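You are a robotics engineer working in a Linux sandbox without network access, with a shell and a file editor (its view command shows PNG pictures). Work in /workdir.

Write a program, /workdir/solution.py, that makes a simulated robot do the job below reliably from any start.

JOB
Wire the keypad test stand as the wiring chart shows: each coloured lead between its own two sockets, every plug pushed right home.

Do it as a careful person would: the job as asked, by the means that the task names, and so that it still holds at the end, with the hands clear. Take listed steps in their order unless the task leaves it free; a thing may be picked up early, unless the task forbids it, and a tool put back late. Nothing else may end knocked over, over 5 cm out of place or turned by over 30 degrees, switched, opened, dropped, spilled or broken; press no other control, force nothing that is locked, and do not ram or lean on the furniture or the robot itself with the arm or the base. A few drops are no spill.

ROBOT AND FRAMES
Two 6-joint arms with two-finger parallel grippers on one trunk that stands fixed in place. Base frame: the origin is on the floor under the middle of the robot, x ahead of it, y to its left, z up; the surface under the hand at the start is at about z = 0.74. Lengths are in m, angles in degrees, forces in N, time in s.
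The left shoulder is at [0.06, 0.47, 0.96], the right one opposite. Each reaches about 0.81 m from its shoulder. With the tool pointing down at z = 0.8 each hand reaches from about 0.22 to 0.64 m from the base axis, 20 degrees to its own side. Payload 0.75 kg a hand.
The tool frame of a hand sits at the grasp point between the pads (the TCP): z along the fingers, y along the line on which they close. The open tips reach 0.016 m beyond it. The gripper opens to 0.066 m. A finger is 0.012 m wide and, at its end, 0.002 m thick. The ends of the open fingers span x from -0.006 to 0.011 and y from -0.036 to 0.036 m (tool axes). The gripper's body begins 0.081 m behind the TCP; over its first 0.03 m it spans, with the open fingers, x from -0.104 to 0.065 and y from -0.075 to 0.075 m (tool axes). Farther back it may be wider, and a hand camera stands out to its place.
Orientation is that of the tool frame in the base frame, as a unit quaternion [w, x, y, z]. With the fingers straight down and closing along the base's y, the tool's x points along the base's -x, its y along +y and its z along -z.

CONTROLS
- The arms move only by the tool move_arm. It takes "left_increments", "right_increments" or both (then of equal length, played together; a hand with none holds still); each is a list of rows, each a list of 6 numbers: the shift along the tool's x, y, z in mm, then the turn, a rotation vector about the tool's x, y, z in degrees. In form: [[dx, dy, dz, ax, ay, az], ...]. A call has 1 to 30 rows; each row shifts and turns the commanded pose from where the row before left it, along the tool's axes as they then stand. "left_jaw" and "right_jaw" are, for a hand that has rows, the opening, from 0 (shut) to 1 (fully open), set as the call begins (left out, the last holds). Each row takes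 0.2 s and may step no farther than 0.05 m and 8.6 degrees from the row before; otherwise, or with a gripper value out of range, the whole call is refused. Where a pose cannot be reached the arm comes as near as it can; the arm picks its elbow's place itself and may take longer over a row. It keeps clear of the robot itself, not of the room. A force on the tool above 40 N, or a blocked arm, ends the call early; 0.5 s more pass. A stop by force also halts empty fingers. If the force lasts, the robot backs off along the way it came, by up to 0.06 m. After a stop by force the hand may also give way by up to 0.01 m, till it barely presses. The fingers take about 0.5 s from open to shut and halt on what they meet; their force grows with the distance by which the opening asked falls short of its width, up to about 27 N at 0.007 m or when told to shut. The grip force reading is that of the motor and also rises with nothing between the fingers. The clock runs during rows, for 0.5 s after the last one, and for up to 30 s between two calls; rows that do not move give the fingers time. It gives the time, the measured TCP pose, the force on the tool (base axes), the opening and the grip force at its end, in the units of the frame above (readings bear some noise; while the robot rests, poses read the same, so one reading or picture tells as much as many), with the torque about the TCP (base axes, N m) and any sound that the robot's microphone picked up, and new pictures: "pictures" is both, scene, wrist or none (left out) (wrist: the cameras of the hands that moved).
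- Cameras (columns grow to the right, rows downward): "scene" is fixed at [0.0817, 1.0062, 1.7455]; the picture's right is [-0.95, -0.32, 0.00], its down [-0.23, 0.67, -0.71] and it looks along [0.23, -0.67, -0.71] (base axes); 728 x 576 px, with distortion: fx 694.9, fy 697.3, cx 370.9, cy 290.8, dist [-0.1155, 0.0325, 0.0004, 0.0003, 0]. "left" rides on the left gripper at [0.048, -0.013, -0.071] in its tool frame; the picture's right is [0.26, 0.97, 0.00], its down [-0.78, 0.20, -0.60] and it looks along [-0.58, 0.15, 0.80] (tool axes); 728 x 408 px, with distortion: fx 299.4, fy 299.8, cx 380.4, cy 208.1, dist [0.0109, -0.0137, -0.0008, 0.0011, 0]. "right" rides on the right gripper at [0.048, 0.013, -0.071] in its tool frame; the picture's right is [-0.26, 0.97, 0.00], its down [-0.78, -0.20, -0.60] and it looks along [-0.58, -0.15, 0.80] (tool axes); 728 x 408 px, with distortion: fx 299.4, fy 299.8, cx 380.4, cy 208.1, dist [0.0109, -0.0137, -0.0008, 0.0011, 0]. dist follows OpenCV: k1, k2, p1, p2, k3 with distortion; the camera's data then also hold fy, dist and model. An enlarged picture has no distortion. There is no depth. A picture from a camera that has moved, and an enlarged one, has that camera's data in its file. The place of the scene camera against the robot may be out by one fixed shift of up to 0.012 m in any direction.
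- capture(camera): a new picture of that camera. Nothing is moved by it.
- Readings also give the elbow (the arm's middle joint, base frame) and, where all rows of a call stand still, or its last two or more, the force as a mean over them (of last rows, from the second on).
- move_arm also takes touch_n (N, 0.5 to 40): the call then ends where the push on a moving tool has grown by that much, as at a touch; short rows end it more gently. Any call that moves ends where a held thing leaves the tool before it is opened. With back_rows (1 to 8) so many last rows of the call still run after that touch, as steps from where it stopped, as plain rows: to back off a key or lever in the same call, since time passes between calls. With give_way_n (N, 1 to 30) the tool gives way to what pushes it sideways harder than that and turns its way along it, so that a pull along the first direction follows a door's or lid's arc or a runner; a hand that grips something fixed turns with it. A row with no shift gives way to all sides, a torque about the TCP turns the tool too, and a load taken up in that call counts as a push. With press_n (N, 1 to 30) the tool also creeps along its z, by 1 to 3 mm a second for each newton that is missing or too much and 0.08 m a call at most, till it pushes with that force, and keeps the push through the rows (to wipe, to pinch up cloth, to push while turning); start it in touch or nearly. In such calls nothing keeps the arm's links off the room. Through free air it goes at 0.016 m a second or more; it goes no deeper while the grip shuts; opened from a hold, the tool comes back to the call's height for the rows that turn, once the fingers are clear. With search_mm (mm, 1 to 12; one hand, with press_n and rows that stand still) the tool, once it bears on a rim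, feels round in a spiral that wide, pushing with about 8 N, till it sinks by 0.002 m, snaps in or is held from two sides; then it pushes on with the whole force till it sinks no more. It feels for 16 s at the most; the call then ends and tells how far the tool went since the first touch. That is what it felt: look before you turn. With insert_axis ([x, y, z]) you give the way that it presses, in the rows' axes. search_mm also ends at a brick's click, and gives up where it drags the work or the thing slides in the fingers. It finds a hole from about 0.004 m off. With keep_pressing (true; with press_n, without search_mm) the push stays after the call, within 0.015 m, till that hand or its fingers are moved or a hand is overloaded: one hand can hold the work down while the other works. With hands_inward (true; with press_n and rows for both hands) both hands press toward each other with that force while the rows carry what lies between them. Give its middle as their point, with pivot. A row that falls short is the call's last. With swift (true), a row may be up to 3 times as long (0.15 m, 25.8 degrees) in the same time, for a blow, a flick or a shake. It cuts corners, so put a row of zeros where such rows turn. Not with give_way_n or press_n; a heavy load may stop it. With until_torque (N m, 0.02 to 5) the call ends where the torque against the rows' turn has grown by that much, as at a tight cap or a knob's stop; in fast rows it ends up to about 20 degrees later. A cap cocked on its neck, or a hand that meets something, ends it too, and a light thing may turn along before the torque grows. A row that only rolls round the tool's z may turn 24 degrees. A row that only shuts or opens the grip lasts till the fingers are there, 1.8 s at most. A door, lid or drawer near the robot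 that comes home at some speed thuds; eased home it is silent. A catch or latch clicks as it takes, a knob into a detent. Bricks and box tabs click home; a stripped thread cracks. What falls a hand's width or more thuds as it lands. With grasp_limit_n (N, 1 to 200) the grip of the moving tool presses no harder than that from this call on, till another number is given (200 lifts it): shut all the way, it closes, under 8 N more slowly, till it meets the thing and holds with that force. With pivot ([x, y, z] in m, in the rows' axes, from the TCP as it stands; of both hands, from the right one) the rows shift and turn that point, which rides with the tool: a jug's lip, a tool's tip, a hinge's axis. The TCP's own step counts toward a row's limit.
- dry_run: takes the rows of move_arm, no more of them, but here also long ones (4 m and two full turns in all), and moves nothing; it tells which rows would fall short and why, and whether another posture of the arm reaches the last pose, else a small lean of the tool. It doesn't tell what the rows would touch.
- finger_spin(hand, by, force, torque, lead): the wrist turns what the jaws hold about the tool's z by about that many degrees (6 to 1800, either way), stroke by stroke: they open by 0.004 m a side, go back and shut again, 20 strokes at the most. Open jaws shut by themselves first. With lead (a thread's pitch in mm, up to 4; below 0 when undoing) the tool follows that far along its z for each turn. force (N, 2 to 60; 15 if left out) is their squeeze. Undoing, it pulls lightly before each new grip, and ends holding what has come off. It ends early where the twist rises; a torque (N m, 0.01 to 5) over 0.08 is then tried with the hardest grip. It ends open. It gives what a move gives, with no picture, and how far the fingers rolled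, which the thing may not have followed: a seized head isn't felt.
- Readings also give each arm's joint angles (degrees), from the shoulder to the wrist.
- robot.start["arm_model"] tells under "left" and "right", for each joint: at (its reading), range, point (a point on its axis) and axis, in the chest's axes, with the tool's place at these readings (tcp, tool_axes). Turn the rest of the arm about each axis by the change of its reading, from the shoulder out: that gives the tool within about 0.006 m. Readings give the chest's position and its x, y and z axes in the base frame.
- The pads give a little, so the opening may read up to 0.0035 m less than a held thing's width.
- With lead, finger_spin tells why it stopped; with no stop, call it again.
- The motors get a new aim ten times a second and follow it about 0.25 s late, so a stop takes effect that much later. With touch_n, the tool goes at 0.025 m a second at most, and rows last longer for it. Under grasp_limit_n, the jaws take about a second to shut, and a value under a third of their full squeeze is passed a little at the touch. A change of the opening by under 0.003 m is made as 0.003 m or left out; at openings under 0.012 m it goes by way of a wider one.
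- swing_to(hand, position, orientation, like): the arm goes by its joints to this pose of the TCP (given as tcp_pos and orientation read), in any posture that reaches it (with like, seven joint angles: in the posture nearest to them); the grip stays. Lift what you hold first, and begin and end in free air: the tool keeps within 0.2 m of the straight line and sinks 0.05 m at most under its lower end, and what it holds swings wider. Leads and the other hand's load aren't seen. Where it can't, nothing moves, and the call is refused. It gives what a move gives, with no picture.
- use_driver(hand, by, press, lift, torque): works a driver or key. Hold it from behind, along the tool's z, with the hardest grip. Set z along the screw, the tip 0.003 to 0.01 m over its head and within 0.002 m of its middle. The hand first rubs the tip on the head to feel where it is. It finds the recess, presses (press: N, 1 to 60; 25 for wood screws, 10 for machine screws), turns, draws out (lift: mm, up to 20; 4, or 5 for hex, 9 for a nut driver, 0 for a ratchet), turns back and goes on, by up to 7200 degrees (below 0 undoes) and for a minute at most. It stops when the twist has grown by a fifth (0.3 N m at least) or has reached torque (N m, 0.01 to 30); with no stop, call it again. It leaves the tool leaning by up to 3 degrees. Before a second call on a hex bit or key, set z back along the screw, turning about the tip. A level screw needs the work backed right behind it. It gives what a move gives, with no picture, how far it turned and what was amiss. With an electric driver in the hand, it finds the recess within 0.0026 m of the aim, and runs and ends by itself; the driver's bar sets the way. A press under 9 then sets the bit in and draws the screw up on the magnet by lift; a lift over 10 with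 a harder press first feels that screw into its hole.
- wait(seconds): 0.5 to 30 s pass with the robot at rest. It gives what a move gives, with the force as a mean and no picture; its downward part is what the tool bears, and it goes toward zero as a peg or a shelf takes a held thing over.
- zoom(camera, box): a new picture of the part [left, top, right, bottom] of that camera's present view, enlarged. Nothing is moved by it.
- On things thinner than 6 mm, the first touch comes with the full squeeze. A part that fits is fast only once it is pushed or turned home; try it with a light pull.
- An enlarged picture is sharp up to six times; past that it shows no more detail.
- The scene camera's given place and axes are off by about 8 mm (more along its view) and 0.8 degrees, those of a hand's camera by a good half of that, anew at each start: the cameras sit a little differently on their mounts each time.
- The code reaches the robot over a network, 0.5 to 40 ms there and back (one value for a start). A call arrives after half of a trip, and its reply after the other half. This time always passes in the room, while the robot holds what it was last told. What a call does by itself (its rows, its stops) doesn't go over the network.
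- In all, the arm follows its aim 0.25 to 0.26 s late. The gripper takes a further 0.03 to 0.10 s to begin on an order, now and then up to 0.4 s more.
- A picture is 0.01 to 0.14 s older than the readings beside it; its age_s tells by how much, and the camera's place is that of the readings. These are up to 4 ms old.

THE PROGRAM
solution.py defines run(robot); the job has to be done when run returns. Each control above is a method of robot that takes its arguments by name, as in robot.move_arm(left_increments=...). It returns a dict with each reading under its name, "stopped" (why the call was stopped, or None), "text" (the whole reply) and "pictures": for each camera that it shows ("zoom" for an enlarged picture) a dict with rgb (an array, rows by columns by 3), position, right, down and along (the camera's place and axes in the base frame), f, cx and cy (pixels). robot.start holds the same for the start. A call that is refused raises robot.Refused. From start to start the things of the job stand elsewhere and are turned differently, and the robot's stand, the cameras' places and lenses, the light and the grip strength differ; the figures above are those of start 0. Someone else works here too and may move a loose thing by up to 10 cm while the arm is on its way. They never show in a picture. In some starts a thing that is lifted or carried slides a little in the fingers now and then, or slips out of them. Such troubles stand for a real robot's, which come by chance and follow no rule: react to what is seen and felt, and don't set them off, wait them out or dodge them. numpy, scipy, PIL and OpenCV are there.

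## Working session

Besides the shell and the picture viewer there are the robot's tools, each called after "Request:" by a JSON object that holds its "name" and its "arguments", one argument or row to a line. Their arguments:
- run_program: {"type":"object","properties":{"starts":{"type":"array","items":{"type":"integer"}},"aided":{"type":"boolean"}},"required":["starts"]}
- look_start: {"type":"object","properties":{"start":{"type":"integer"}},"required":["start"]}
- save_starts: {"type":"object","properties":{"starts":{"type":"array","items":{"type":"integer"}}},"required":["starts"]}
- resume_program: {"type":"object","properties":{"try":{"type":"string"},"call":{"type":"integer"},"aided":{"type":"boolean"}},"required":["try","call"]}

Start 0 reads:
t: 0.0
left_tcp_pos: [0.361, 0.2617, 1.0726]
left_orientation: [-0.008, 0.0, 1.0, 0.006]
left_contact_force: [0.9, 1.2, -0.4]
left_moment: [0.02, -0.04, 0.01]
left_opening: 0.0659
left_grasp_force: 0.1
left_joint angles: [34.7, 2.1, 0.0, 85.1, 0.0, 94.0, 34.6]
left_elbow: [0.118, 0.4297, 1.2579]
right_tcp_pos: [0.3466, -0.059, 1.0287]
right_orientation: [-0.007, -0.004, 1.0, -0.01]
right_contact_force: [-0.8, -0.5, 0.8]
right_moment: [-0.01, -0.01, -0.01]
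right_opening: 0.0659
right_grasp_force: 0.1
right_joint angles: [55.1, 32.0, 0.0, 49.4, 0.1, 100.1, 54.6]
right_elbow: [0.18, -0.2981, 1.1829]
chest position: [0.0001, 0.0001, 0.9601]
chest axes: [[1.0, 0.0, 0.0], [0.0, 1.0, 0.0], [0.0, 0.0, 1.0]]
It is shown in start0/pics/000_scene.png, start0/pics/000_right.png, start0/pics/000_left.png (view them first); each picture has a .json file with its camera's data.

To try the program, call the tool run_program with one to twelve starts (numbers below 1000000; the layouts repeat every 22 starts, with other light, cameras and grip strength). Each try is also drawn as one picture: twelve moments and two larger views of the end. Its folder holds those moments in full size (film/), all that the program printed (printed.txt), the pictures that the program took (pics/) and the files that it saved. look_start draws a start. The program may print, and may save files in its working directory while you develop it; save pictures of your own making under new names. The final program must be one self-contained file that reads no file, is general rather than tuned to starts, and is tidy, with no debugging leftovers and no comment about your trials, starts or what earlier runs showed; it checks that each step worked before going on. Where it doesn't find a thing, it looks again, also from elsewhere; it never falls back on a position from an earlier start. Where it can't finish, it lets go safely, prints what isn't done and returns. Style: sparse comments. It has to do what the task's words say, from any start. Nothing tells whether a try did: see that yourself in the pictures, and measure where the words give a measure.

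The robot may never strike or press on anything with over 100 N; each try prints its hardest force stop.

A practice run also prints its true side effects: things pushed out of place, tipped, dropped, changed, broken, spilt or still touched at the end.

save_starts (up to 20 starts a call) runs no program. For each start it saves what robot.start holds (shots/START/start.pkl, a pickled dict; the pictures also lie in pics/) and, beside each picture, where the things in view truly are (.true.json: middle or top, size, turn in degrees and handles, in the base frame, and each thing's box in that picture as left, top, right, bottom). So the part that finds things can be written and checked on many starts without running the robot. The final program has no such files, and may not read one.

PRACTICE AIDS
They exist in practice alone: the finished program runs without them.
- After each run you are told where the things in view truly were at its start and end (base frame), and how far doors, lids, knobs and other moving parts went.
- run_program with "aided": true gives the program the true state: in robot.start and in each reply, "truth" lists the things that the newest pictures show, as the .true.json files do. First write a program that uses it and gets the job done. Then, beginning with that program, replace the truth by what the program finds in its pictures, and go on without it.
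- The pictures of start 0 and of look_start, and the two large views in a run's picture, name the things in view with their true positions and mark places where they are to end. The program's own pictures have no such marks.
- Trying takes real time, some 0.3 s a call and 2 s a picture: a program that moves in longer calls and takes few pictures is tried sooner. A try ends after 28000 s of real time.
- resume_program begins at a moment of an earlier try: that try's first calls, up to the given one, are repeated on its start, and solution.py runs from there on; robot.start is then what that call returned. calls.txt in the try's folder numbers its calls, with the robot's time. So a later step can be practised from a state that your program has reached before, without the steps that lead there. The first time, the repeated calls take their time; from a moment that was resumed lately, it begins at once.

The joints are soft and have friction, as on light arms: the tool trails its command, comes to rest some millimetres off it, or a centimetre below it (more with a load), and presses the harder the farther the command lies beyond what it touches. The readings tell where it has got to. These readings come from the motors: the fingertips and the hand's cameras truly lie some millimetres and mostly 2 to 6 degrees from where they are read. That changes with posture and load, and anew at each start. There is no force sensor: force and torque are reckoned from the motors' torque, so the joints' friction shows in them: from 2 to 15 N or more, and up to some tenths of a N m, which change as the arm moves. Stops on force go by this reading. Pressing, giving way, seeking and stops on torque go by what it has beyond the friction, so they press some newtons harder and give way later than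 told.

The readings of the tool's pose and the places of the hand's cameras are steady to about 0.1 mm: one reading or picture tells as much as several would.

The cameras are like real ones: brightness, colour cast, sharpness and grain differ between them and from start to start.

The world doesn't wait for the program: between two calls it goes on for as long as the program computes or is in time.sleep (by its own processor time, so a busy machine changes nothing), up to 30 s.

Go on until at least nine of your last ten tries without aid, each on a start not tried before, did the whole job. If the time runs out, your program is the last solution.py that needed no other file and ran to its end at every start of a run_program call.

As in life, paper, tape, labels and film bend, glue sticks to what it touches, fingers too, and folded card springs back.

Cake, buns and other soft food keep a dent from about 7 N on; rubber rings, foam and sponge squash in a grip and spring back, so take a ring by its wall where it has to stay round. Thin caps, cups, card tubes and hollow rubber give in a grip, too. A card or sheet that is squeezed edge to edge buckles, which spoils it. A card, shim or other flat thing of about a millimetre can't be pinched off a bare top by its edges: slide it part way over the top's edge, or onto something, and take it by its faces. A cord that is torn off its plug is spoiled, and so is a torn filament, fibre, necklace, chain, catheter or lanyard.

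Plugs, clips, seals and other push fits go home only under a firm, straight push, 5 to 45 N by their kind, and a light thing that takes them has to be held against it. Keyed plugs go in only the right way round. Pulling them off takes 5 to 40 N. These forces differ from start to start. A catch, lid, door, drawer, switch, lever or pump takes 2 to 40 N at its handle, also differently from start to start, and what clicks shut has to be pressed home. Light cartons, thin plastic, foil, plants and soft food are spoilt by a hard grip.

```bash
cd /workdir; ls -laR . | head -50; cat start0/pics/*.json; nproc; free -g; python3 -c "import cv2, scipy, numpy, sys; print(cv2.__version__, scipy.__version__, numpy.__version__, sys.version)"
```

```text
.:
total 16
drwxr-xr-x  4 agent agent 4096 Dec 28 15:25 .
drwxr-xr-x 22 root  root  4096 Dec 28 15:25 ..
drwxr-xr-x  2 agent agent 4096 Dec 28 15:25 pics
drwxr-xr-x  3 agent agent 4096 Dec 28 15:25 start0

./pics:
total 8
drwxr-xr-x 2 agent agent 4096 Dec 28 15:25 .
drwxr-xr-x 4 agent agent 4096 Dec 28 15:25 ..

./start0:
total 12
drwxr-xr-x 3 agent agent 4096 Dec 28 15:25 .
drwxr-xr-x 4 agent agent 4096 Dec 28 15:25 ..
drwxr-xr-x 2 agent agent 4096 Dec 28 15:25 pics

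./start0/pics:
total 1516
drwxr-xr-x 2 agent agent   4096 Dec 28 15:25 .
drwxr-xr-x 3 agent agent   4096 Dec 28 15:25 ..
-rw-r--r-- 1 agent agent    277 Jan  1  1970 000_left.json
-rw-r--r-- 1 agent agent 445506 Jan  1  1970 000_left.png
-rw-r--r-- 1 agent agent    280 Jan  1  1970 000_right.json
-rw-r--r-- 1 agent agent 444689 Jan  1  1970 000_right.png
-rw-r--r-- 1 agent agent    276 Jan  1  1970 000_scene.json
-rw-r--r-- 1 agent agent 638643 Jan  1  1970 000_scene.png
{"position": [0.3146, 0.2491, 1.1443], "right": [-0.2546, 0.9669, 0.0178], "down": [0.7849, 0.1959, 0.5878], "along": [0.5649, 0.1636, -0.8088], "f": 299.4, "cx": 380.4, "cy": 208.1, "fy": 299.8, "dist": [0.0109, -0.0137, -0.0008, 0.0011, 0], "model": "radial", "age_s": 0.124}{"position": [0.2992, -0.0447, 1.1012], "right": [0.2484, 0.9685, -0.0208], "down": [0.7853, -0.1888, 0.5896], "along": [0.5671, -0.1628, -0.8074], "f": 299.4, "cx": 380.4, "cy": 208.1, "fy": 299.8, "dist": [0.0109, -0.0137, -0.0008, 0.0011, 0], "model": "radial", "age_s": 0.126}{"position": [0.0817, 1.0062, 1.7455], "right": [-0.9473, -0.3205, 0.0], "down": [-0.2262, 0.6686, -0.7084], "along": [0.227, -0.6711, -0.7058], "f": 694.9, "cx": 370.9, "cy": 290.8, "fy": 697.3, "dist": [-0.1155, 0.0325, 0.0004, 0.0003, 0], "model": "radial", "age_s": 0.119}2
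               total        used        free      shared  buff/cache   available
Mem:               3           0           3           0           0           3
Swap:              0           0           0
4.12.0 1.16.1 2.3.5 3.13.15 (main, Aug  5 2026, 12:25:43) [GCC 15.3.0]
```

View /workdir/start0/pics/000_scene.png

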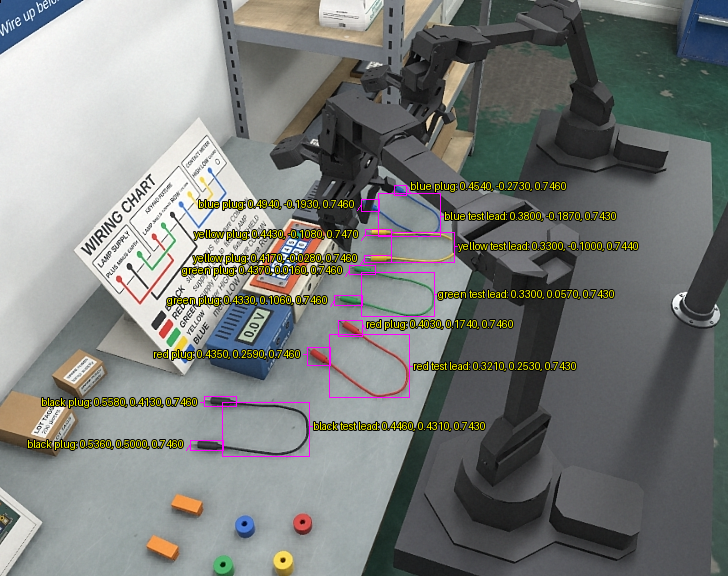

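View /workdir/start0/pics/000_right.png

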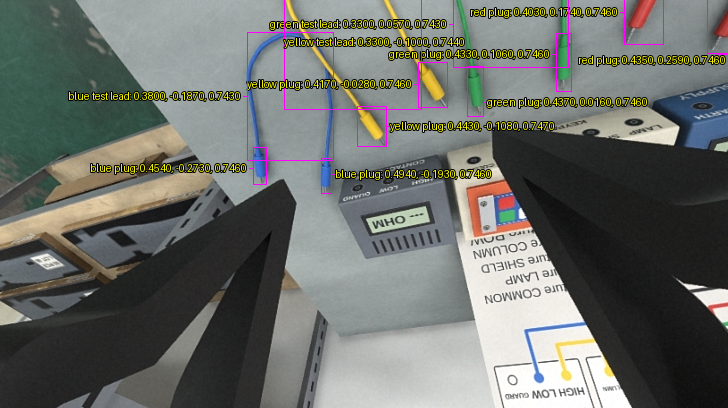

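View /workdir/start0/pics/000_left.png

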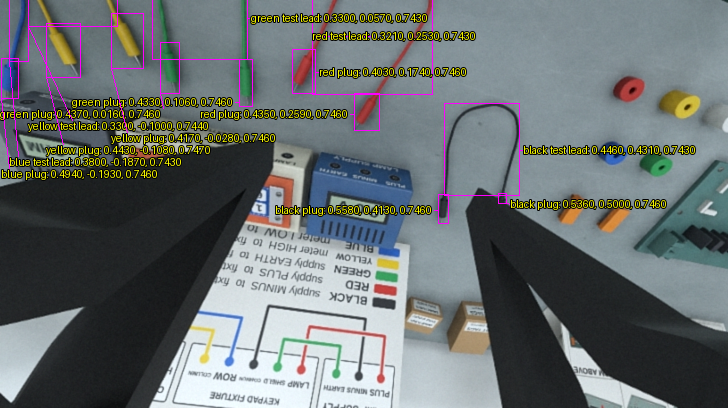

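Request:
{"name": "save_starts", "arguments": {
  "starts": [0,1,2,3,4,5,6,7,8,9,10,11,12,13,14,15,16,17,18,19]
}}

```text
shots/0: start.pkl, pics/000_scene.true.json, pics/000_right.true.json, pics/000_left.true.json
shots/1: start.pkl, pics/000_scene.true.json, pics/000_right.true.json, pics/000_left.true.json
shots/2: start.pkl, pics/000_scene.true.json, pics/000_right.true.json, pics/000_left.true.json
shots/3: start.pkl, pics/000_scene.true.json, pics/000_right.true.json, pics/000_left.true.json
shots/4: start.pkl, pics/000_scene.true.json, pics/000_right.true.json, pics/000_left.true.json
shots/5: start.pkl, pics/000_scene.true.json, pics/000_right.true.json, pics/000_left.true.json
shots/6: start.pkl, pics/000_scene.true.json, pics/000_right.true.json, pics/000_left.true.json
shots/7: start.pkl, pics/000_scene.true.json, pics/000_right.true.json, pics/000_left.true.json
shots/8: start.pkl, pics/000_scene.true.json, pics/000_right.true.json, pics/000_left.true.json
shots/9: start.pkl, pics/000_scene.true.json, pics/000_right.true.json, pics/000_left.true.json
shots/10: start.pkl, pics/000_scene.true.json, pics/000_right.true.json, pics/000_left.true.json
shots/11: start.pkl, pics/000_scene.true.json, pics/000_right.true.json, pics/000_left.true.json
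shots/12: start.pkl, pics/000_scene.true.json, pics/000_right.true.json, pics/000_left.true.json
shots/13: start.pkl, pics/000_scene.true.json, pics/000_right.true.json, pics/000_left.true.json
shots/14: start.pkl, pics/000_scene.true.json, pics/000_right.true.json, pics/000_left.true.json
shots/15: start.pkl, pics/000_scene.true.json, pics/000_right.true.json, pics/000_left.true.json
shots/16: start.pkl, pics/000_scene.true.json, pics/000_right.true.json, pics/000_left.true.json
shots/17: start.pkl, pics/000_scene.true.json, pics/000_right.true.json, pics/000_left.true.json
shots/18: start.pkl, pics/000_scene.true.json, pics/000_right.true.json, pics/000_left.true.json
shots/19: start.pkl, pics/000_scene.true.json, pics/000_right.true.json, pics/000_left.true.json
```

Request:
{"name": "look_start", "arguments": {
  "start": 1
}}

```text
t: 0.0
left_tcp_pos: [0.3566, 0.2172, 1.0303]
left_orientation: [-0.008, 0.002, 1.0, 0.005]
left_contact_force: [1.0, 1.1, 0.3]
left_moment: [0.01, -0.01, 0.0]
left_opening: 0.066
left_grasp_force: 0.0
left_joint angles: [40.4, 6.7, 0.0, 87.3, 0.1, 87.1, 40.1]
left_elbow: [0.132, 0.4089, 1.251]
right_tcp_pos: [0.3471, -0.0539, 0.9764]
right_orientation: [-0.007, -0.004, 1.0, -0.01]
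right_contact_force: [0.6, 0.6, -0.1]
right_moment: [0.02, 0.0, 0.0]
right_opening: 0.066
right_grasp_force: 0.0
right_joint angles: [55.4, 32.2, 0.0, 58.9, 0.0, 90.2, 55.0]
right_elbow: [0.1801, -0.2972, 1.1818]
chest position: [0.0, -0.0002, 0.9601]
chest axes: [[1.0, 0.0, 0.0], [0.0, 1.0, 0.0], [0.0, 0.0, 1.0]]
pictures: runs/002_start1/pics/000_scene.png, runs/002_start1/pics/000_right.png, runs/002_start1/pics/000_left.png
```

```bash
cd /workdir; ls -R shots/0 runs; cat shots/0/pics/000_scene.true.json; echo; cat shots/0/pics/000_right.true.json; echo; python3 -c "
import pickle
d=pickle.load(open('shots/0/start.pkl','rb'))
for k,v in d.items():
    if k=='pictures':
        for c,p in v.items(): print(c,{a:(b if a!='rgb' else b.shape) for a,b in p.items()})
    else: print(k,v)
"
```

```text
runs:
002_start1

runs/002_start1:
pics

runs/002_start1/pics:
000_left.json
000_left.png
000_right.json
000_right.png
000_scene.json
000_scene.png

shots/0:
pics
start.pkl

shots/0/pics:
000_left.json
000_left.png
000_left.true.json
000_right.json
000_right.png
000_right.true.json
000_scene.json
000_scene.png
000_scene.true.json
{"time_s": 0.0, "things": [{"name": "black test lead", "centre": [0.446, 0.431, 0.743], "corners": [[0.392, 0.451, 0.742], [0.411, 0.385, 0.742], [0.532, 0.406, 0.746], [0.51, 0.494, 0.746]], "top_z": 0.746, "box": [222, 402, 309, 456]}, {"name": "black plug", "centre": [0.536, 0.5, 0.746], "size": [0.013, 0.013, 0.057], "yaw": -76.0, "tilt": 90, "foot_top_z": [0.74, 0.753], "box": [190, 440, 223, 450]}, {"name": "black plug", "centre": [0.558, 0.413, 0.746], "size": [0.013, 0.013, 0.057], "yaw": -76.0, "tilt": 90, "foot_top_z": [0.74, 0.753], "box": [204, 396, 236, 406]}, {"name": "red test lead", "centre": [0.321, 0.253, 0.743], "corners": [[0.269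, 0.236, 0.742], [0.379, 0.184, 0.746], [0.41, 0.268, 0.746], [0.296, 0.303, 0.742]], "top_z": 0.746, "box": [329, 334, 409, 397]}, {"name": "red plug", "centre": [0.435, 0.259, 0.746], "size": [0.013, 0.013, 0.057], "yaw": -110.0, "tilt": 90, "foot_top_z": [0.74, 0.753], "box": [307, 347, 330, 365]}, {"name": "red plug", "centre": [0.403, 0.174, 0.746], "size": [0.013, 0.013, 0.057], "yaw": -110.0, "tilt": 90, "foot_top_z": [0.74, 0.753], "box": [338, 320, 362, 336]}, {"name": "green test lead", "centre": [0.33, 0.057, 0.743], "corners": [[0.281, 0.088, 0.742], [0.287, 0.019, 0.742], [0.41, 0.015, 0.746], [0.407, 0.105, 0.746]], "top_z": 0.746, "box": [361, 272, 434, 316]}, {"name": "green plug", "centre": [0.433, 0.106, 0.746], "size": [0.013, 0.013, 0.057], "yaw": -88.0, "tilt": 90, "foot_top_z": [0.74, 0.753], "box": [334, 295, 362, 305]}, {"name": "green plug", "centre": [0.437, 0.016, 0.746], "size": [0.013, 0.013, 0.057], "yaw": -88.0, "tilt": 90, "foot_top_z": [0.74, 0.753], "box": [349, 265, 375, 274]}, {"name": "yellow test lead", "centre": [0.33, -0.1, 0.744], "corners": [[0.274, -0.09, 0.742], [0.286, -0.141, 0.744], [0.418, -0.115, 0.747], [0.392, -0.037, 0.746]], "top_z": 0.747, "box": [391, 232, 454, 262]}, {"name": "yellow plug", "centre": [0.417, -0.028, 0.746], "size": [0.013, 0.013, 0.057], "yaw": -71.0, "tilt": 90, "foot_top_z": [0.74, 0.753], "box": [364, 255, 391, 262]}, {"name": "yellow plug", "centre": [0.443, -0.108, 0.747], "size": [0.013, 0.013, 0.057], "yaw": -74.0, "tilt": 90, "foot_top_z": [0.739, 0.754], "box": [365, 229, 391, 235]}, {"name": "blue test lead", "centre": [0.38, -0.187, 0.743], "corners": [[0.326, -0.194, 0.742], [0.43, -0.262, 0.746], [0.47, -0.181, 0.746], [0.346, -0.136, 0.742]], "top_z": 0.746, "box": [378, 193, 440, 236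]}, {"name": "blue plug", "centre": [0.494, -0.193, 0.746], "size": [0.013, 0.013, 0.057], "yaw": -116.0, "tilt": 90, "foot_top_z": [0.74, 0.753], "box": [361, 199, 379, 211]}, {"name": "blue plug", "centre": [0.454, -0.273, 0.746], "size": [0.013, 0.013, 0.057], "yaw": -115.0, "tilt": 90, "foot_top_z": [0.74, 0.753], "box": [394, 185, 406, 195]}]}
{"time_s": 0.0, "things": [{"name": "black test lead", "centre": [0.446, 0.431, 0.743], "corners": [[0.392, 0.451, 0.742], [0.411, 0.385, 0.742], [0.532, 0.406, 0.746], [0.51, 0.494, 0.746]], "top_z": 0.746}, {"name": "black plug", "centre": [0.536, 0.5, 0.746], "size": [0.013, 0.013, 0.057], "yaw": -76.0, "tilt": 90, "foot_top_z": [0.74, 0.753]}, {"name": "black plug", "centre": [0.558, 0.413, 0.746], "size": [0.013, 0.013, 0.057], "yaw": -76.0, "tilt": 90, "foot_top_z": [0.74, 0.753]}, {"name": "red test lead", "centre": [0.321, 0.253, 0.743], "corners": [[0.269, 0.236, 0.742], [0.379, 0.184, 0.746], [0.41, 0.268, 0.746], [0.296, 0.303, 0.742]], "top_z": 0.746}, {"name": "red plug", "centre": [0.435, 0.259, 0.746], "size": [0.013, 0.013, 0.057], "yaw": -110.0, "tilt": 90, "foot_top_z": [0.74, 0.753], "box": [707, -16, 758, 53]}, {"name": "red plug", "centre": [0.403, 0.174, 0.746], "size": [0.013, 0.013, 0.057], "yaw": -110.0, "tilt": 90, "foot_top_z": [0.74, 0.753], "box": [624, -20, 663, 44]}, {"name": "green test lead", "centre": [0.33, 0.057, 0.743], "corners": [[0.281, 0.088, 0.742], [0.287, 0.019, 0.742], [0.41, 0.015, 0.746], [0.407, 0.105, 0.746]], "top_z": 0.746, "box": [453, -21, 568, 67]}, {"name": "green plug", "centre": [0.433, 0.106, 0.746], "size": [0.013, 0.013, 0.057], "yaw": -88.0, "tilt": 90, "foot_top_z": [0.74, 0.753], "box": [556, 33, 571, 91]}, {"name": "green plug", "centre": [0.437, 0.016, 0.746], "size":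 [0.013, 0.013, 0.057], "yaw": -88.0, "tilt": 90, "foot_top_z": [0.74, 0.753], "box": [467, 66, 483, 116]}, {"name": "yellow test lead", "centre": [0.33, -0.1, 0.744], "corners": [[0.274, -0.09, 0.742], [0.286, -0.141, 0.744], [0.418, -0.115, 0.747], [0.392, -0.037, 0.746]], "top_z": 0.747, "box": [284, -21, 421, 109]}, {"name": "yellow plug", "centre": [0.417, -0.028, 0.746], "size": [0.013, 0.013, 0.057], "yaw": -71.0, "tilt": 90, "foot_top_z": [0.74, 0.753], "box": [418, 62, 447, 107]}, {"name": "yellow plug", "centre": [0.443, -0.108, 0.747], "size": [0.013, 0.013, 0.057], "yaw": -74.0, "tilt": 90, "foot_top_z": [0.739, 0.754], "box": [357, 106, 386, 146]}, {"name": "blue test lead", "centre": [0.38, -0.187, 0.743], "corners": [[0.326, -0.194, 0.742], [0.43, -0.262, 0.746], [0.47, -0.181, 0.746], [0.346, -0.136, 0.742]], "top_z": 0.746, "box": [247, 32, 333, 160]}, {"name": "blue plug", "centre": [0.494, -0.193, 0.746], "size": [0.013, 0.013, 0.057], "yaw": -116.0, "tilt": 90, "foot_top_z": [0.74, 0.753], "box": [321, 158, 331, 193]}, {"name": "blue plug", "centre": [0.454, -0.273, 0.746], "size": [0.013, 0.013, 0.057], "yaw": -115.0, "tilt": 90, "foot_top_z": [0.74, 0.753], "box": [253, 147, 266, 184]}]}
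stopped None
text t: 0.0
left_tcp_pos: [0.361, 0.2617, 1.0726]
left_orientation: [-0.008, 0.0, 1.0, 0.006]
left_contact_force: [0.9, 1.2, -0.4]
left_moment: [0.02, -0.04, 0.01]
left_opening: 0.0659
left_grasp_force: 0.1
left_joint angles: [34.7, 2.1, 0.0, 85.1, 0.0, 94.0, 34.6]
left_elbow: [0.118, 0.4297, 1.2579]
right_tcp_pos: [0.3466, -0.059, 1.0287]
right_orientation: [-0.007, -0.004, 1.0, -0.01]
right_contact_force: [-0.8, -0.5, 0.8]
right_moment: [-0.01, -0.01, -0.01]
right_opening: 0.0659
right_grasp_force: 0.1
right_joint angles: [55.1, 32.0, 0.0, 49.4, 0.1, 100.1, 54.6]
right_elbow: [0.18, -0.2981, 1.1829]
chest position: [0.0001, 0.0001, 0.9601]
chest axes: [[1.0, 0.0, 0.0], [0.0, 1.0, 0.0], [0.0, 0.0, 1.0]]
t 0.0
left_tcp_pos [0.361, 0.2617, 1.0726]
left_orientation [-0.008, 0.0, 1.0, 0.006]
left_contact_force [0.9, 1.2, -0.4]
left_moment [0.02, -0.04, 0.01]
left_opening 0.0659
left_grasp_force 0.1
left_joint angles [34.7, 2.1, 0.0, 85.1, 0.0, 94.0, 34.6]
left_elbow [0.118, 0.4297, 1.2579]
right_tcp_pos [0.3466, -0.059, 1.0287]
right_orientation [-0.007, -0.004, 1.0, -0.01]
right_contact_force [-0.8, -0.5, 0.8]
right_moment [-0.01, -0.01, -0.01]
right_opening 0.0659
right_grasp_force 0.1
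right_joint angles [55.1, 32.0, 0.0, 49.4, 0.1, 100.1, 54.6]
right_elbow [0.18, -0.2981, 1.1829]
chest position [0.0001, 0.0001, 0.9601]
chest axes [[1.0, 0.0, 0.0], [0.0, 1.0, 0.0], [0.0, 0.0, 1.0]]
scene {'position': array([0.0817, 1.0062, 1.7455]), 'right': array([-0.9473, -0.3205,  0.    ]), 'down': array([-0.2262,  0.6686, -0.7084]), 'along': array([ 0.227 , -0.6711, -0.7058]), 'f': 694.9, 'cx': 370.9, 'cy': 290.8, 'fy': 697.3, 'dist': array([-0.1155,  0.0325,  0.0004,  0.0003,  0.    ]), 'model': 'radial', 'age_s': 0.119, 'rgb': (576, 728, 3)}
right {'position': array([ 0.2992, -0.0447,  1.1012]), 'right': array([ 0.2484,  0.9685, -0.0208]), 'down': array([ 0.7853, -0.1888,  0.5896]), 'along': array([ 0.5671, -0.1628, -0.8074]), 'f': 299.4, 'cx': 380.4, 'cy': 208.1, 'fy': 299.8, 'dist': array([ 0.0109, -0.0137, -0.0008,  0.0011,  0.    ]), 'model': 'radial', 'age_s': 0.126, 'rgb': (408, 728, 3)}
left {'position': array([0.3146, 0.2491, 1.1443]), 'right': array([-0.2546,  0.9669,  0.0178]), 'down': array([0.7849, 0.1959, 0.5878]), 'along': array([ 0.5649,  0.1636, -0.8088]), 'f': 299.4, 'cx': 380.4, 'cy': 208.1, 'fy': 299.8, 'dist': array([ 0.0109, -0.0137, -0.0008,  0.0011,  0.    ]), 'model': 'radial', 'age_s': 0.124, 'rgb': (408, 728, 3)}
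arm_model {'left': {'at': [34.72, 2.11, 0.0, 85.09, -0.05, 94.02, 34.62], 'range': [[-175.0, 175.0], [-104.0, 70.0], [0.0, 0.0], [2.0, 178.0], [-175.0, 175.0], [-105.0, 126.0], [-175.0, 175.0]], 'point': [[0.06, 0.47, -0.048], [0.06, 0.47, 0.0], [0.06, 0.47, 0.0], [0.118, 0.4298, 0.2976], [0.2822, 0.316, 0.3073], [0.3643, 0.2591, 0.3122], [0.3625, 0.2605, 0.2075]], 'axis': [[0.0, 0.0, -1.0], [0.5695, 0.822, 0.0], [0.0, 0.0, 0.0], [0.5695, 0.822, 0.0], [-0.821, 0.5689, -0.0487], [0.5695, 0.822, 0.0008], [0.0172, -0.0129, 0.9998]], 'slides': [False, False, False, False, False, False, False], 'tcp': [0.361, 0.2617, 0.1125], 'tool_axes': [[-0.9999, 0.0007, 0.0164], [0.001, 0.9999, 0.0128], [-0.0164, 0.0129, -0.9998]]}, 'right': {'at': [55.08, 31.96, 0.0, 49.37, 0.08, 100.09, 54.6], 'range': [[-175.0, 175.0], [-104.0, 70.0], [0.0, 0.0], [2.0, 178.0], [-175.0, 175.0], [-105.0, 126.0], [-175.0, 175.0]], 'point': [[0.06, -0.47, -0.0481], [0.06, -0.47, 0.0], [0.06, -0.47, 0.0], [0.1798, -0.2984, 0.223], [0.293, -0.1362, 0.2532], [0.3496, -0.0552, 0.2682], [0.348, -0.0572, 0.1635]], 'axis': [[0.0, 0.0, 1.0], [-0.82, 0.5724, 0.0], [0.0, 0.0, 0.0], [-0.82, 0.5724, 0.0], [0.5659, 0.8106, 0.1508], [-0.8201, 0.5722, 0.0014], [-0.0153, -0.0195, -0.9997]], 'slides': [False, False, False, False, False, False, False], 'tcp': [0.3466, -0.0591, 0.0686], 'tool_axes': [[-0.9999, -0.0078, 0.0147], [-0.0081, 0.9998, -0.0194], [-0.0145, -0.0195, -0.9997]]}}
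```

View /workdir/runs/002_start1/pics/000_scene.png

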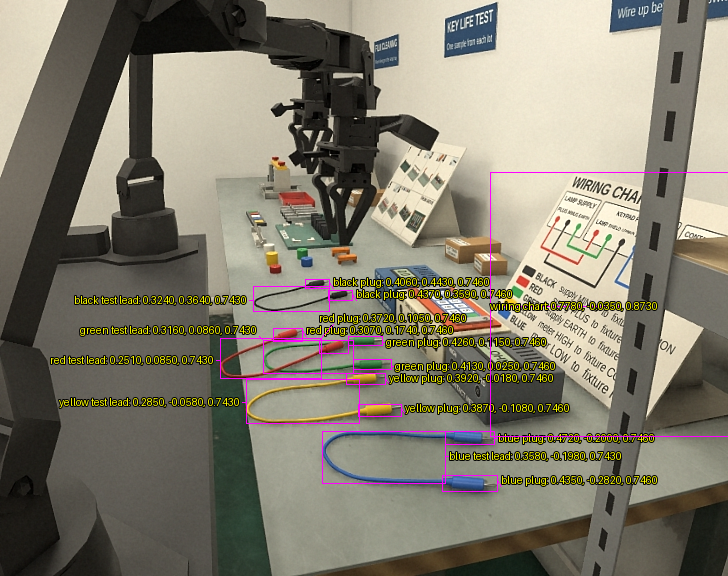

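Request:
{"name": "save_starts", "arguments": {
  "starts": [20,21,22,23,24,25,26,27,28,29,30,31,32,33,34,35,36,37,38,39]
}}

```text
shots/20: start.pkl, pics/000_scene.true.json, pics/000_right.true.json, pics/000_left.true.json
shots/21: start.pkl, pics/000_scene.true.json, pics/000_right.true.json, pics/000_left.true.json
shots/22: start.pkl, pics/000_scene.true.json, pics/000_right.true.json, pics/000_left.true.json
shots/23: start.pkl, pics/000_scene.true.json, pics/000_right.true.json, pics/000_left.true.json
shots/24: start.pkl, pics/000_scene.true.json, pics/000_right.true.json, pics/000_left.true.json
shots/25: start.pkl, pics/000_scene.true.json, pics/000_right.true.json, pics/000_left.true.json
shots/26: start.pkl, pics/000_scene.true.json, pics/000_right.true.json, pics/000_left.true.json
shots/27: start.pkl, pics/000_scene.true.json, pics/000_right.true.json, pics/000_left.true.json
shots/28: start.pkl, pics/000_scene.true.json, pics/000_right.true.json, pics/000_left.true.json
shots/29: start.pkl, pics/000_scene.true.json, pics/000_right.true.json, pics/000_left.true.json
shots/30: start.pkl, pics/000_scene.true.json, pics/000_right.true.json, pics/000_left.true.json
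shots/31: start.pkl, pics/000_scene.true.json, pics/000_right.true.json, pics/000_left.true.json
shots/32: start.pkl, pics/000_scene.true.json, pics/000_right.true.json, pics/000_left.true.json
shots/33: start.pkl, pics/000_scene.true.json, pics/000_right.true.json, pics/000_left.true.json
shots/34: start.pkl, pics/000_scene.true.json, pics/000_right.true.json, pics/000_left.true.json
shots/35: start.pkl, pics/000_scene.true.json, pics/000_right.true.json, pics/000_left.true.json
shots/36: start.pkl, pics/000_scene.true.json, pics/000_right.true.json, pics/000_left.true.json
shots/37: start.pkl, pics/000_scene.true.json, pics/000_right.true.json, pics/000_left.true.json
shots/38: start.pkl, pics/000_scene.true.json, pics/000_right.true.json, pics/000_left.true.json
shots/39: start.pkl, pics/000_scene.true.json, pics/000_right.true.json, pics/000_left.true.json
```

```bash
cd /workdir; mkdir -p tmp; cat > tmp/sheet.py <<'E'
import sys, pickle, cv2, numpy as np
def sheet(ims, cols, scale, out, labels=None):
    ims=[cv2.resize(i,None,fx=scale,fy=scale,interpolation=cv2.INTER_AREA) if scale!=1 else i.copy() for i in ims]
    h=max(i.shape[0] for i in ims); w=max(i.shape[1] for i in ims)
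    rows=(len(ims)+cols-1)//cols
    S=np.zeros((rows*h,cols*w,3),np.uint8)
    for k,i in enumerate(ims):
        if labels: cv2.putText(i,str(labels[k]),(5,20),0,0.7,(255,0,255),2)
        S[k//cols*h:k//cols*h+i.shape[0],k%cols*w:k%cols*w+i.shape[1]]=i
    cv2.imwrite(out,S[:,:,::-1])
if __name__=='__main__':
    for g in range(4):
        ss=list(range(g*6,g*6+6))
        ims=[pickle.load(open(f'shots/{s}/start.pkl','rb'))['scene']['rgb'] for s in ss]
        sheet(ims,3,0.9,f'tmp/sc{g}.png',ss)
E
python3 tmp/sheet.py; python3 -c "
import pickle,json
for s in range(40):
    d=pickle.load(open(f'shots/{s}/start.pkl','rb'))
    print(s,d['scene']['position'],d['scene']['along'],d['scene']['f'],d['left']['f'],d['left_tcp_pos'],d['right_tcp_pos'], d['chest position'])
"
```

```text
Traceback (most recent call last):
  File "/workdir/tmp/sheet.py", line 14, in <module>
    ims=[pickle.load(open(f'shots/{s}/start.pkl','rb'))['scene']['rgb'] for s in ss]
         ~~~~~~~~~~~~~~~~~~~~~~~~~~~~~~~~~~~~~~~~~~~~~~^^^^^^^^^
KeyError: 'scene'
Traceback (most recent call last):
  File "<string>", line 5, in <module>
    print(s,d['scene']['position'],d['scene']['along'],d['scene']['f'],d['left']['f'],d['left_tcp_pos'],d['right_tcp_pos'], d['chest position'])
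            ~^^^^^^^^^
KeyError: 'scene'
```

```bash
cd /workdir; sed -i "s/\['scene'\]\['rgb'\]/['pictures']['scene']['rgb']/" tmp/sheet.py; python3 tmp/sheet.py; python3 -c "
import pickle,json
for s in range(40):
    d=pickle.load(open(f'shots/{s}/start.pkl','rb'));p=d['pictures']
    print(s,p['scene']['position'],p['scene']['along'],p['scene']['f'],p['left']['f'],d['left_tcp_pos'],d['right_tcp_pos'], d['chest position'], d['arm_model']['left']['point'][1])
"
```

```text
0 [0.0817 1.0062 1.7455] [ 0.227  -0.6711 -0.7058] 694.9 299.4 [0.361, 0.2617, 1.0726] [0.3466, -0.059, 1.0287] [0.0001, 0.0001, 0.9601] [0.06, 0.47, 0.0]
1 [ 0.2051 -0.7392  1.1213] [ 0.2452  0.9167 -0.3156] 585.9 299.4 [0.3566, 0.2172, 1.0303] [0.3471, -0.0539, 0.9764] [0.0, -0.0002, 0.9601] [0.06, 0.47, 0.0]
2 [ 0.243  -0.8365  1.1328] [ 0.1548  0.9364 -0.3148] 648.2 299.4 [0.298, 0.1917, 1.0826] [0.3333, -0.1159, 1.0264] [0.0001, -0.0001, 0.9599] [0.06, 0.47, 0.0]
3 [0.214  0.7457 1.4705] [ 0.2239 -0.6727 -0.7053] 621.9 299.4 [0.3617, 0.2975, 1.0223] [0.3463, -0.0615, 1.0188] [0.0, 0.0001, 0.96] [0.06, 0.47, 0.0]
4 [0.1432 0.0247 1.7703] [ 0.2035  0.1503 -0.9675] 566.6 299.4 [0.3291, 0.2597, 1.0986] [0.2864, 0.0112, 0.9756] [-0.0, 0.0001, 0.96] [0.06, 0.47, 0.0]
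5 [ 0.0564 -0.7591  1.1901] [ 0.3067  0.8751 -0.3742] 640.4 299.4 [0.3283, 0.2599, 1.0665] [0.2861, -0.033, 1.0432] [-0.0001, 0.0001, 0.9602] [0.06, 0.47, 0.0]
6 [ 0.1434 -0.7594  1.0668] [ 0.2592  0.9347 -0.2431] 656.0 299.4 [0.3548, 0.2218, 1.0625] [0.2827, -0.0554, 1.0474] [0.0001, 0.0001, 0.96] [0.06, 0.47, 0.0]
7 [ 0.1251 -0.6916  1.1172] [ 0.4175  0.8495 -0.3227] 602.1 299.4 [0.3341, 0.252, 1.0915] [0.2849, -0.0388, 1.0409] [0.0001, -0.0001, 0.9599] [0.06, 0.47, 0.0]
8 [0.1448 0.9281 1.1193] [ 0.317  -0.8891 -0.3303] 694.9 299.4 [0.3573, 0.2171, 1.0016] [0.336, -0.1063, 1.0004] [-0.0, -0.0001, 0.96] [0.06, 0.47, 0.0]
9 [0.1242 0.8847 1.085 ] [ 0.297  -0.901  -0.3161] 654.7 299.4 [0.4037, 0.3016, 1.0303] [0.3428, -0.0806, 1.0106] [-0.0001, 0.0001, 0.9599] [0.06, 0.47, 0.0]
10 [ 0.157  -0.7841  1.0891] [ 0.2562  0.9286 -0.2684] 648.7 299.4 [0.3808, 0.1709, 0.9779] [0.3435, -0.0762, 1.0082] [-0.0, -0.0, 0.9603] [0.06, 0.47, 0.0]
11 [0.0932 0.8736 1.0668] [ 0.4591 -0.8607 -0.22  ] 694.9 299.4 [0.3029, 0.1831, 1.0837] [0.3298, -0.1258, 1.054] [-0.0, -0.0001, 0.96] [0.06, 0.47, 0.0]
12 [0.1147 0.8679 1.0728] [ 0.4276 -0.8767 -0.2202] 694.9 299.4 [0.3838, 0.1636, 0.9776] [0.3251, -0.1374, 1.0009] [-0.0001, 0.0, 0.9601] [0.06, 0.47, 0.0]
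13 [0.0893 0.9329 1.0519] [ 0.4044 -0.8788 -0.2533] 694.9 299.4 [0.4042, 0.3742, 1.0701] [0.2883, 0.0029, 1.0477] [-0.0, 0.0, 0.9601] [0.06, 0.47, 0.0]
14 [ 0.0366 -0.7481  1.2013] [ 0.3451  0.8223 -0.4526] 626.1 299.4 [0.3161, 0.1592, 1.0658] [0.3332, -0.1138, 1.0266] [0.0001, -0.0003, 0.9601] [0.06, 0.47, 0.0]
15 [0.2195 0.4385 1.7381] [ 0.2068 -0.3286 -0.9215] 628.7 299.4 [0.3621, 0.3468, 1.0146] [0.3487, -0.0427, 0.9763] [0.0, -0.0002, 0.9601] [0.06, 0.47, 0.0]
16 [ 0.1482 -0.6751  1.1007] [ 0.2857  0.9173 -0.2775] 631.9 299.4 [0.3415, 0.2419, 1.0747] [0.3442, -0.0722, 1.0278] [0.0, -0.0001, 0.9599] [0.06, 0.47, 0.0]
17 [0.0295 0.8406 1.2509] [ 0.3173 -0.8129 -0.4885] 681.8 299.4 [0.3794, 0.2573, 1.0695] [0.2799, -0.0703, 1.0668] [-0.0, -0.0001, 0.9601] [0.06, 0.47, 0.0]
18 [ 0.1966 -0.8277  1.098 ] [ 0.1851  0.9495 -0.2534] 694.9 299.4 [0.3356, 0.111, 1.0177] [0.3238, -0.1417, 1.0551] [0.0, 0.0001, 0.9602] [0.06, 0.47, 0.0]
19 [0.1204 0.7913 1.4253] [ 0.3486 -0.6461 -0.679 ] 694.9 299.4 [0.3559, 0.3061, 1.0716] [0.3494, -0.0383, 0.9765] [-0.0001, 0.0001, 0.96] [0.06, 0.47, 0.0]
20 [-0.1562 -0.5242  1.1811] [ 0.571   0.7423 -0.3507] 674.6 299.4 [0.4423, 0.2958, 1.0182] [0.3422, -0.0837, 1.0013] [-0.0, -0.0001, 0.9601] [0.06, 0.47, 0.0]
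21 [ 0.174  -0.7177  1.1401] [ 0.2148  0.9204 -0.3267] 637.9 299.4 [0.4291, 0.3719, 1.023] [0.2876, -0.0059, 1.0452] [-0.0, 0.0001, 0.9601] [0.06, 0.47, 0.0]
22 [ 0.1675 -0.7336  1.1387] [ 0.2078  0.9207 -0.3302] 628.6 299.4 [0.3509, 0.2272, 1.006] [0.2853, -0.0363, 1.0411] [0.0001, 0.0001, 0.9599] [0.06, 0.47, 0.0]
23 [ 0.1875 -0.7248  1.1624] [ 0.265   0.8925 -0.3649] 589.1 299.4 [0.3232, 0.2647, 1.1] [0.2825, -0.0569, 1.0673] [-0.0, -0.0002, 0.96] [0.06, 0.47, 0.0]
24 [ 0.077  -0.7878  1.1369] [ 0.3839  0.8741 -0.2977] 620.4 299.4 [0.3768, 0.1791, 0.9785] [0.3418, -0.0849, 0.977] [-0.0, 0.0002, 0.9601] [0.06, 0.47, 0.0]
25 [ 0.1543 -0.6505  1.1871] [ 0.3607  0.85   -0.384 ] 601.4 299.4 [0.3257, 0.3081, 1.0284] [0.2841, -0.045, 1.0362] [0.0, -0.0002, 0.9602] [0.06, 0.47, 0.0]
26 [ 0.2248 -0.7078  1.0884] [ 0.1918  0.937  -0.292 ] 602.3 299.4 [0.4172, 0.3288, 1.0743] [0.3507, -0.0088, 0.9752] [-0.0001, 0.0, 0.9599] [0.06, 0.47, 0.0]
27 [-0.0067  0.7759  1.249 ] [ 0.3879 -0.8147 -0.4312] 662.1 299.4 [0.3412, 0.2421, 1.0511] [0.3499, -0.0293, 0.9756] [0.0001, -0.0002, 0.9599] [0.06, 0.47, 0.0]
28 [0.0808 0.2034 2.1185] [ 0.205  -0.0634 -0.9767] 694.9 299.4 [0.335, 0.2508, 1.0329] [0.3422, -0.0814, 0.9769] [0.0001, -0.0001, 0.96] [0.06, 0.47, 0.0]
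29 [ 0.1692 -0.7065  1.1088] [ 0.2583  0.9141 -0.3124] 604.4 299.4 [0.3429, 0.2391, 1.0035] [0.3481, -0.0473, 1.0191] [-0.0, 0.0002, 0.96] [0.06, 0.47, 0.0]
30 [ 0.059  -0.8158  1.1978] [ 0.3255  0.8695 -0.3716] 662.9 299.4 [0.3528, 0.2245, 1.0652] [0.3301, -0.1247, 0.9999] [0.0002, -0.0001, 0.9598] [0.06, 0.47, 0.0]
31 [0.0957 0.1463 1.7357] [ 0.2957 -0.0443 -0.9543] 559.8 299.4 [0.4218, 0.3155, 1.0369] [0.3448, -0.0711, 0.9771] [-0.0001, 0.0, 0.9601] [0.06, 0.47, 0.0]
32 [ 0.1105 -0.7571  1.1449] [ 0.3855  0.8606 -0.3329] 635.7 299.4 [0.3249, 0.1412, 1.0532] [0.3267, -0.1326, 1.0361] [-0.0, 0.0002, 0.9599] [0.06, 0.47, 0.0]
33 [-0.0644  0.2301  2.0622] [ 0.3561 -0.1093 -0.928 ] 694.9 299.4 [0.3724, 0.2544, 1.018] [0.3341, -0.1134, 1.0092] [0.0, 0.0001, 0.9602] [0.06, 0.47, 0.0]
34 [ 0.1826 -0.6746  1.2718] [ 0.2535  0.8364 -0.486 ] 616.4 299.4 [0.3744, 0.1843, 1.0021] [0.2782, -0.077, 1.0596] [-0.0, 0.0002, 0.9599] [0.06, 0.47, 0.0]
35 [0.0821 0.8782 1.2411] [ 0.3895 -0.7771 -0.4943] 661.1 299.4 [0.3686, 0.3576, 1.1043] [0.3508, -0.0035, 0.9753] [0.0, 0.0, 0.9598] [0.06, 0.47, 0.0]
36 [0.0259 0.0527 1.7545] [ 0.3234  0.0287 -0.9458] 613.6 299.4 [0.3058, 0.1781, 1.0931] [0.341, -0.0852, 0.9768] [0.0001, -0.0001, 0.9599] [0.06, 0.47, 0.0]
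37 [ 0.2443 -0.6777  1.1124] [ 0.2268  0.9233 -0.3098] 618.0 299.4 [0.3943, 0.2944, 1.0374] [0.3477, -0.0527, 1.0] [0.0002, 0.0, 0.9599] [0.06, 0.47, 0.0]
38 [0.2076 0.2092 1.7722] [ 0.1546 -0.0884 -0.984 ] 495.1 299.4 [0.3407, 0.2423, 1.0289] [0.2779, -0.0772, 1.0617] [0.0, 0.0001, 0.96] [0.06, 0.47, 0.0]
39 [ 0.0978 -0.7369  1.0852] [ 0.2751  0.914  -0.2982] 656.3 299.4 [0.3522, 0.2248, 1.0696] [0.3506, -0.0233, 0.9994] [0.0001, -0.0001, 0.9601] [0.06, 0.47, 0.0]
```

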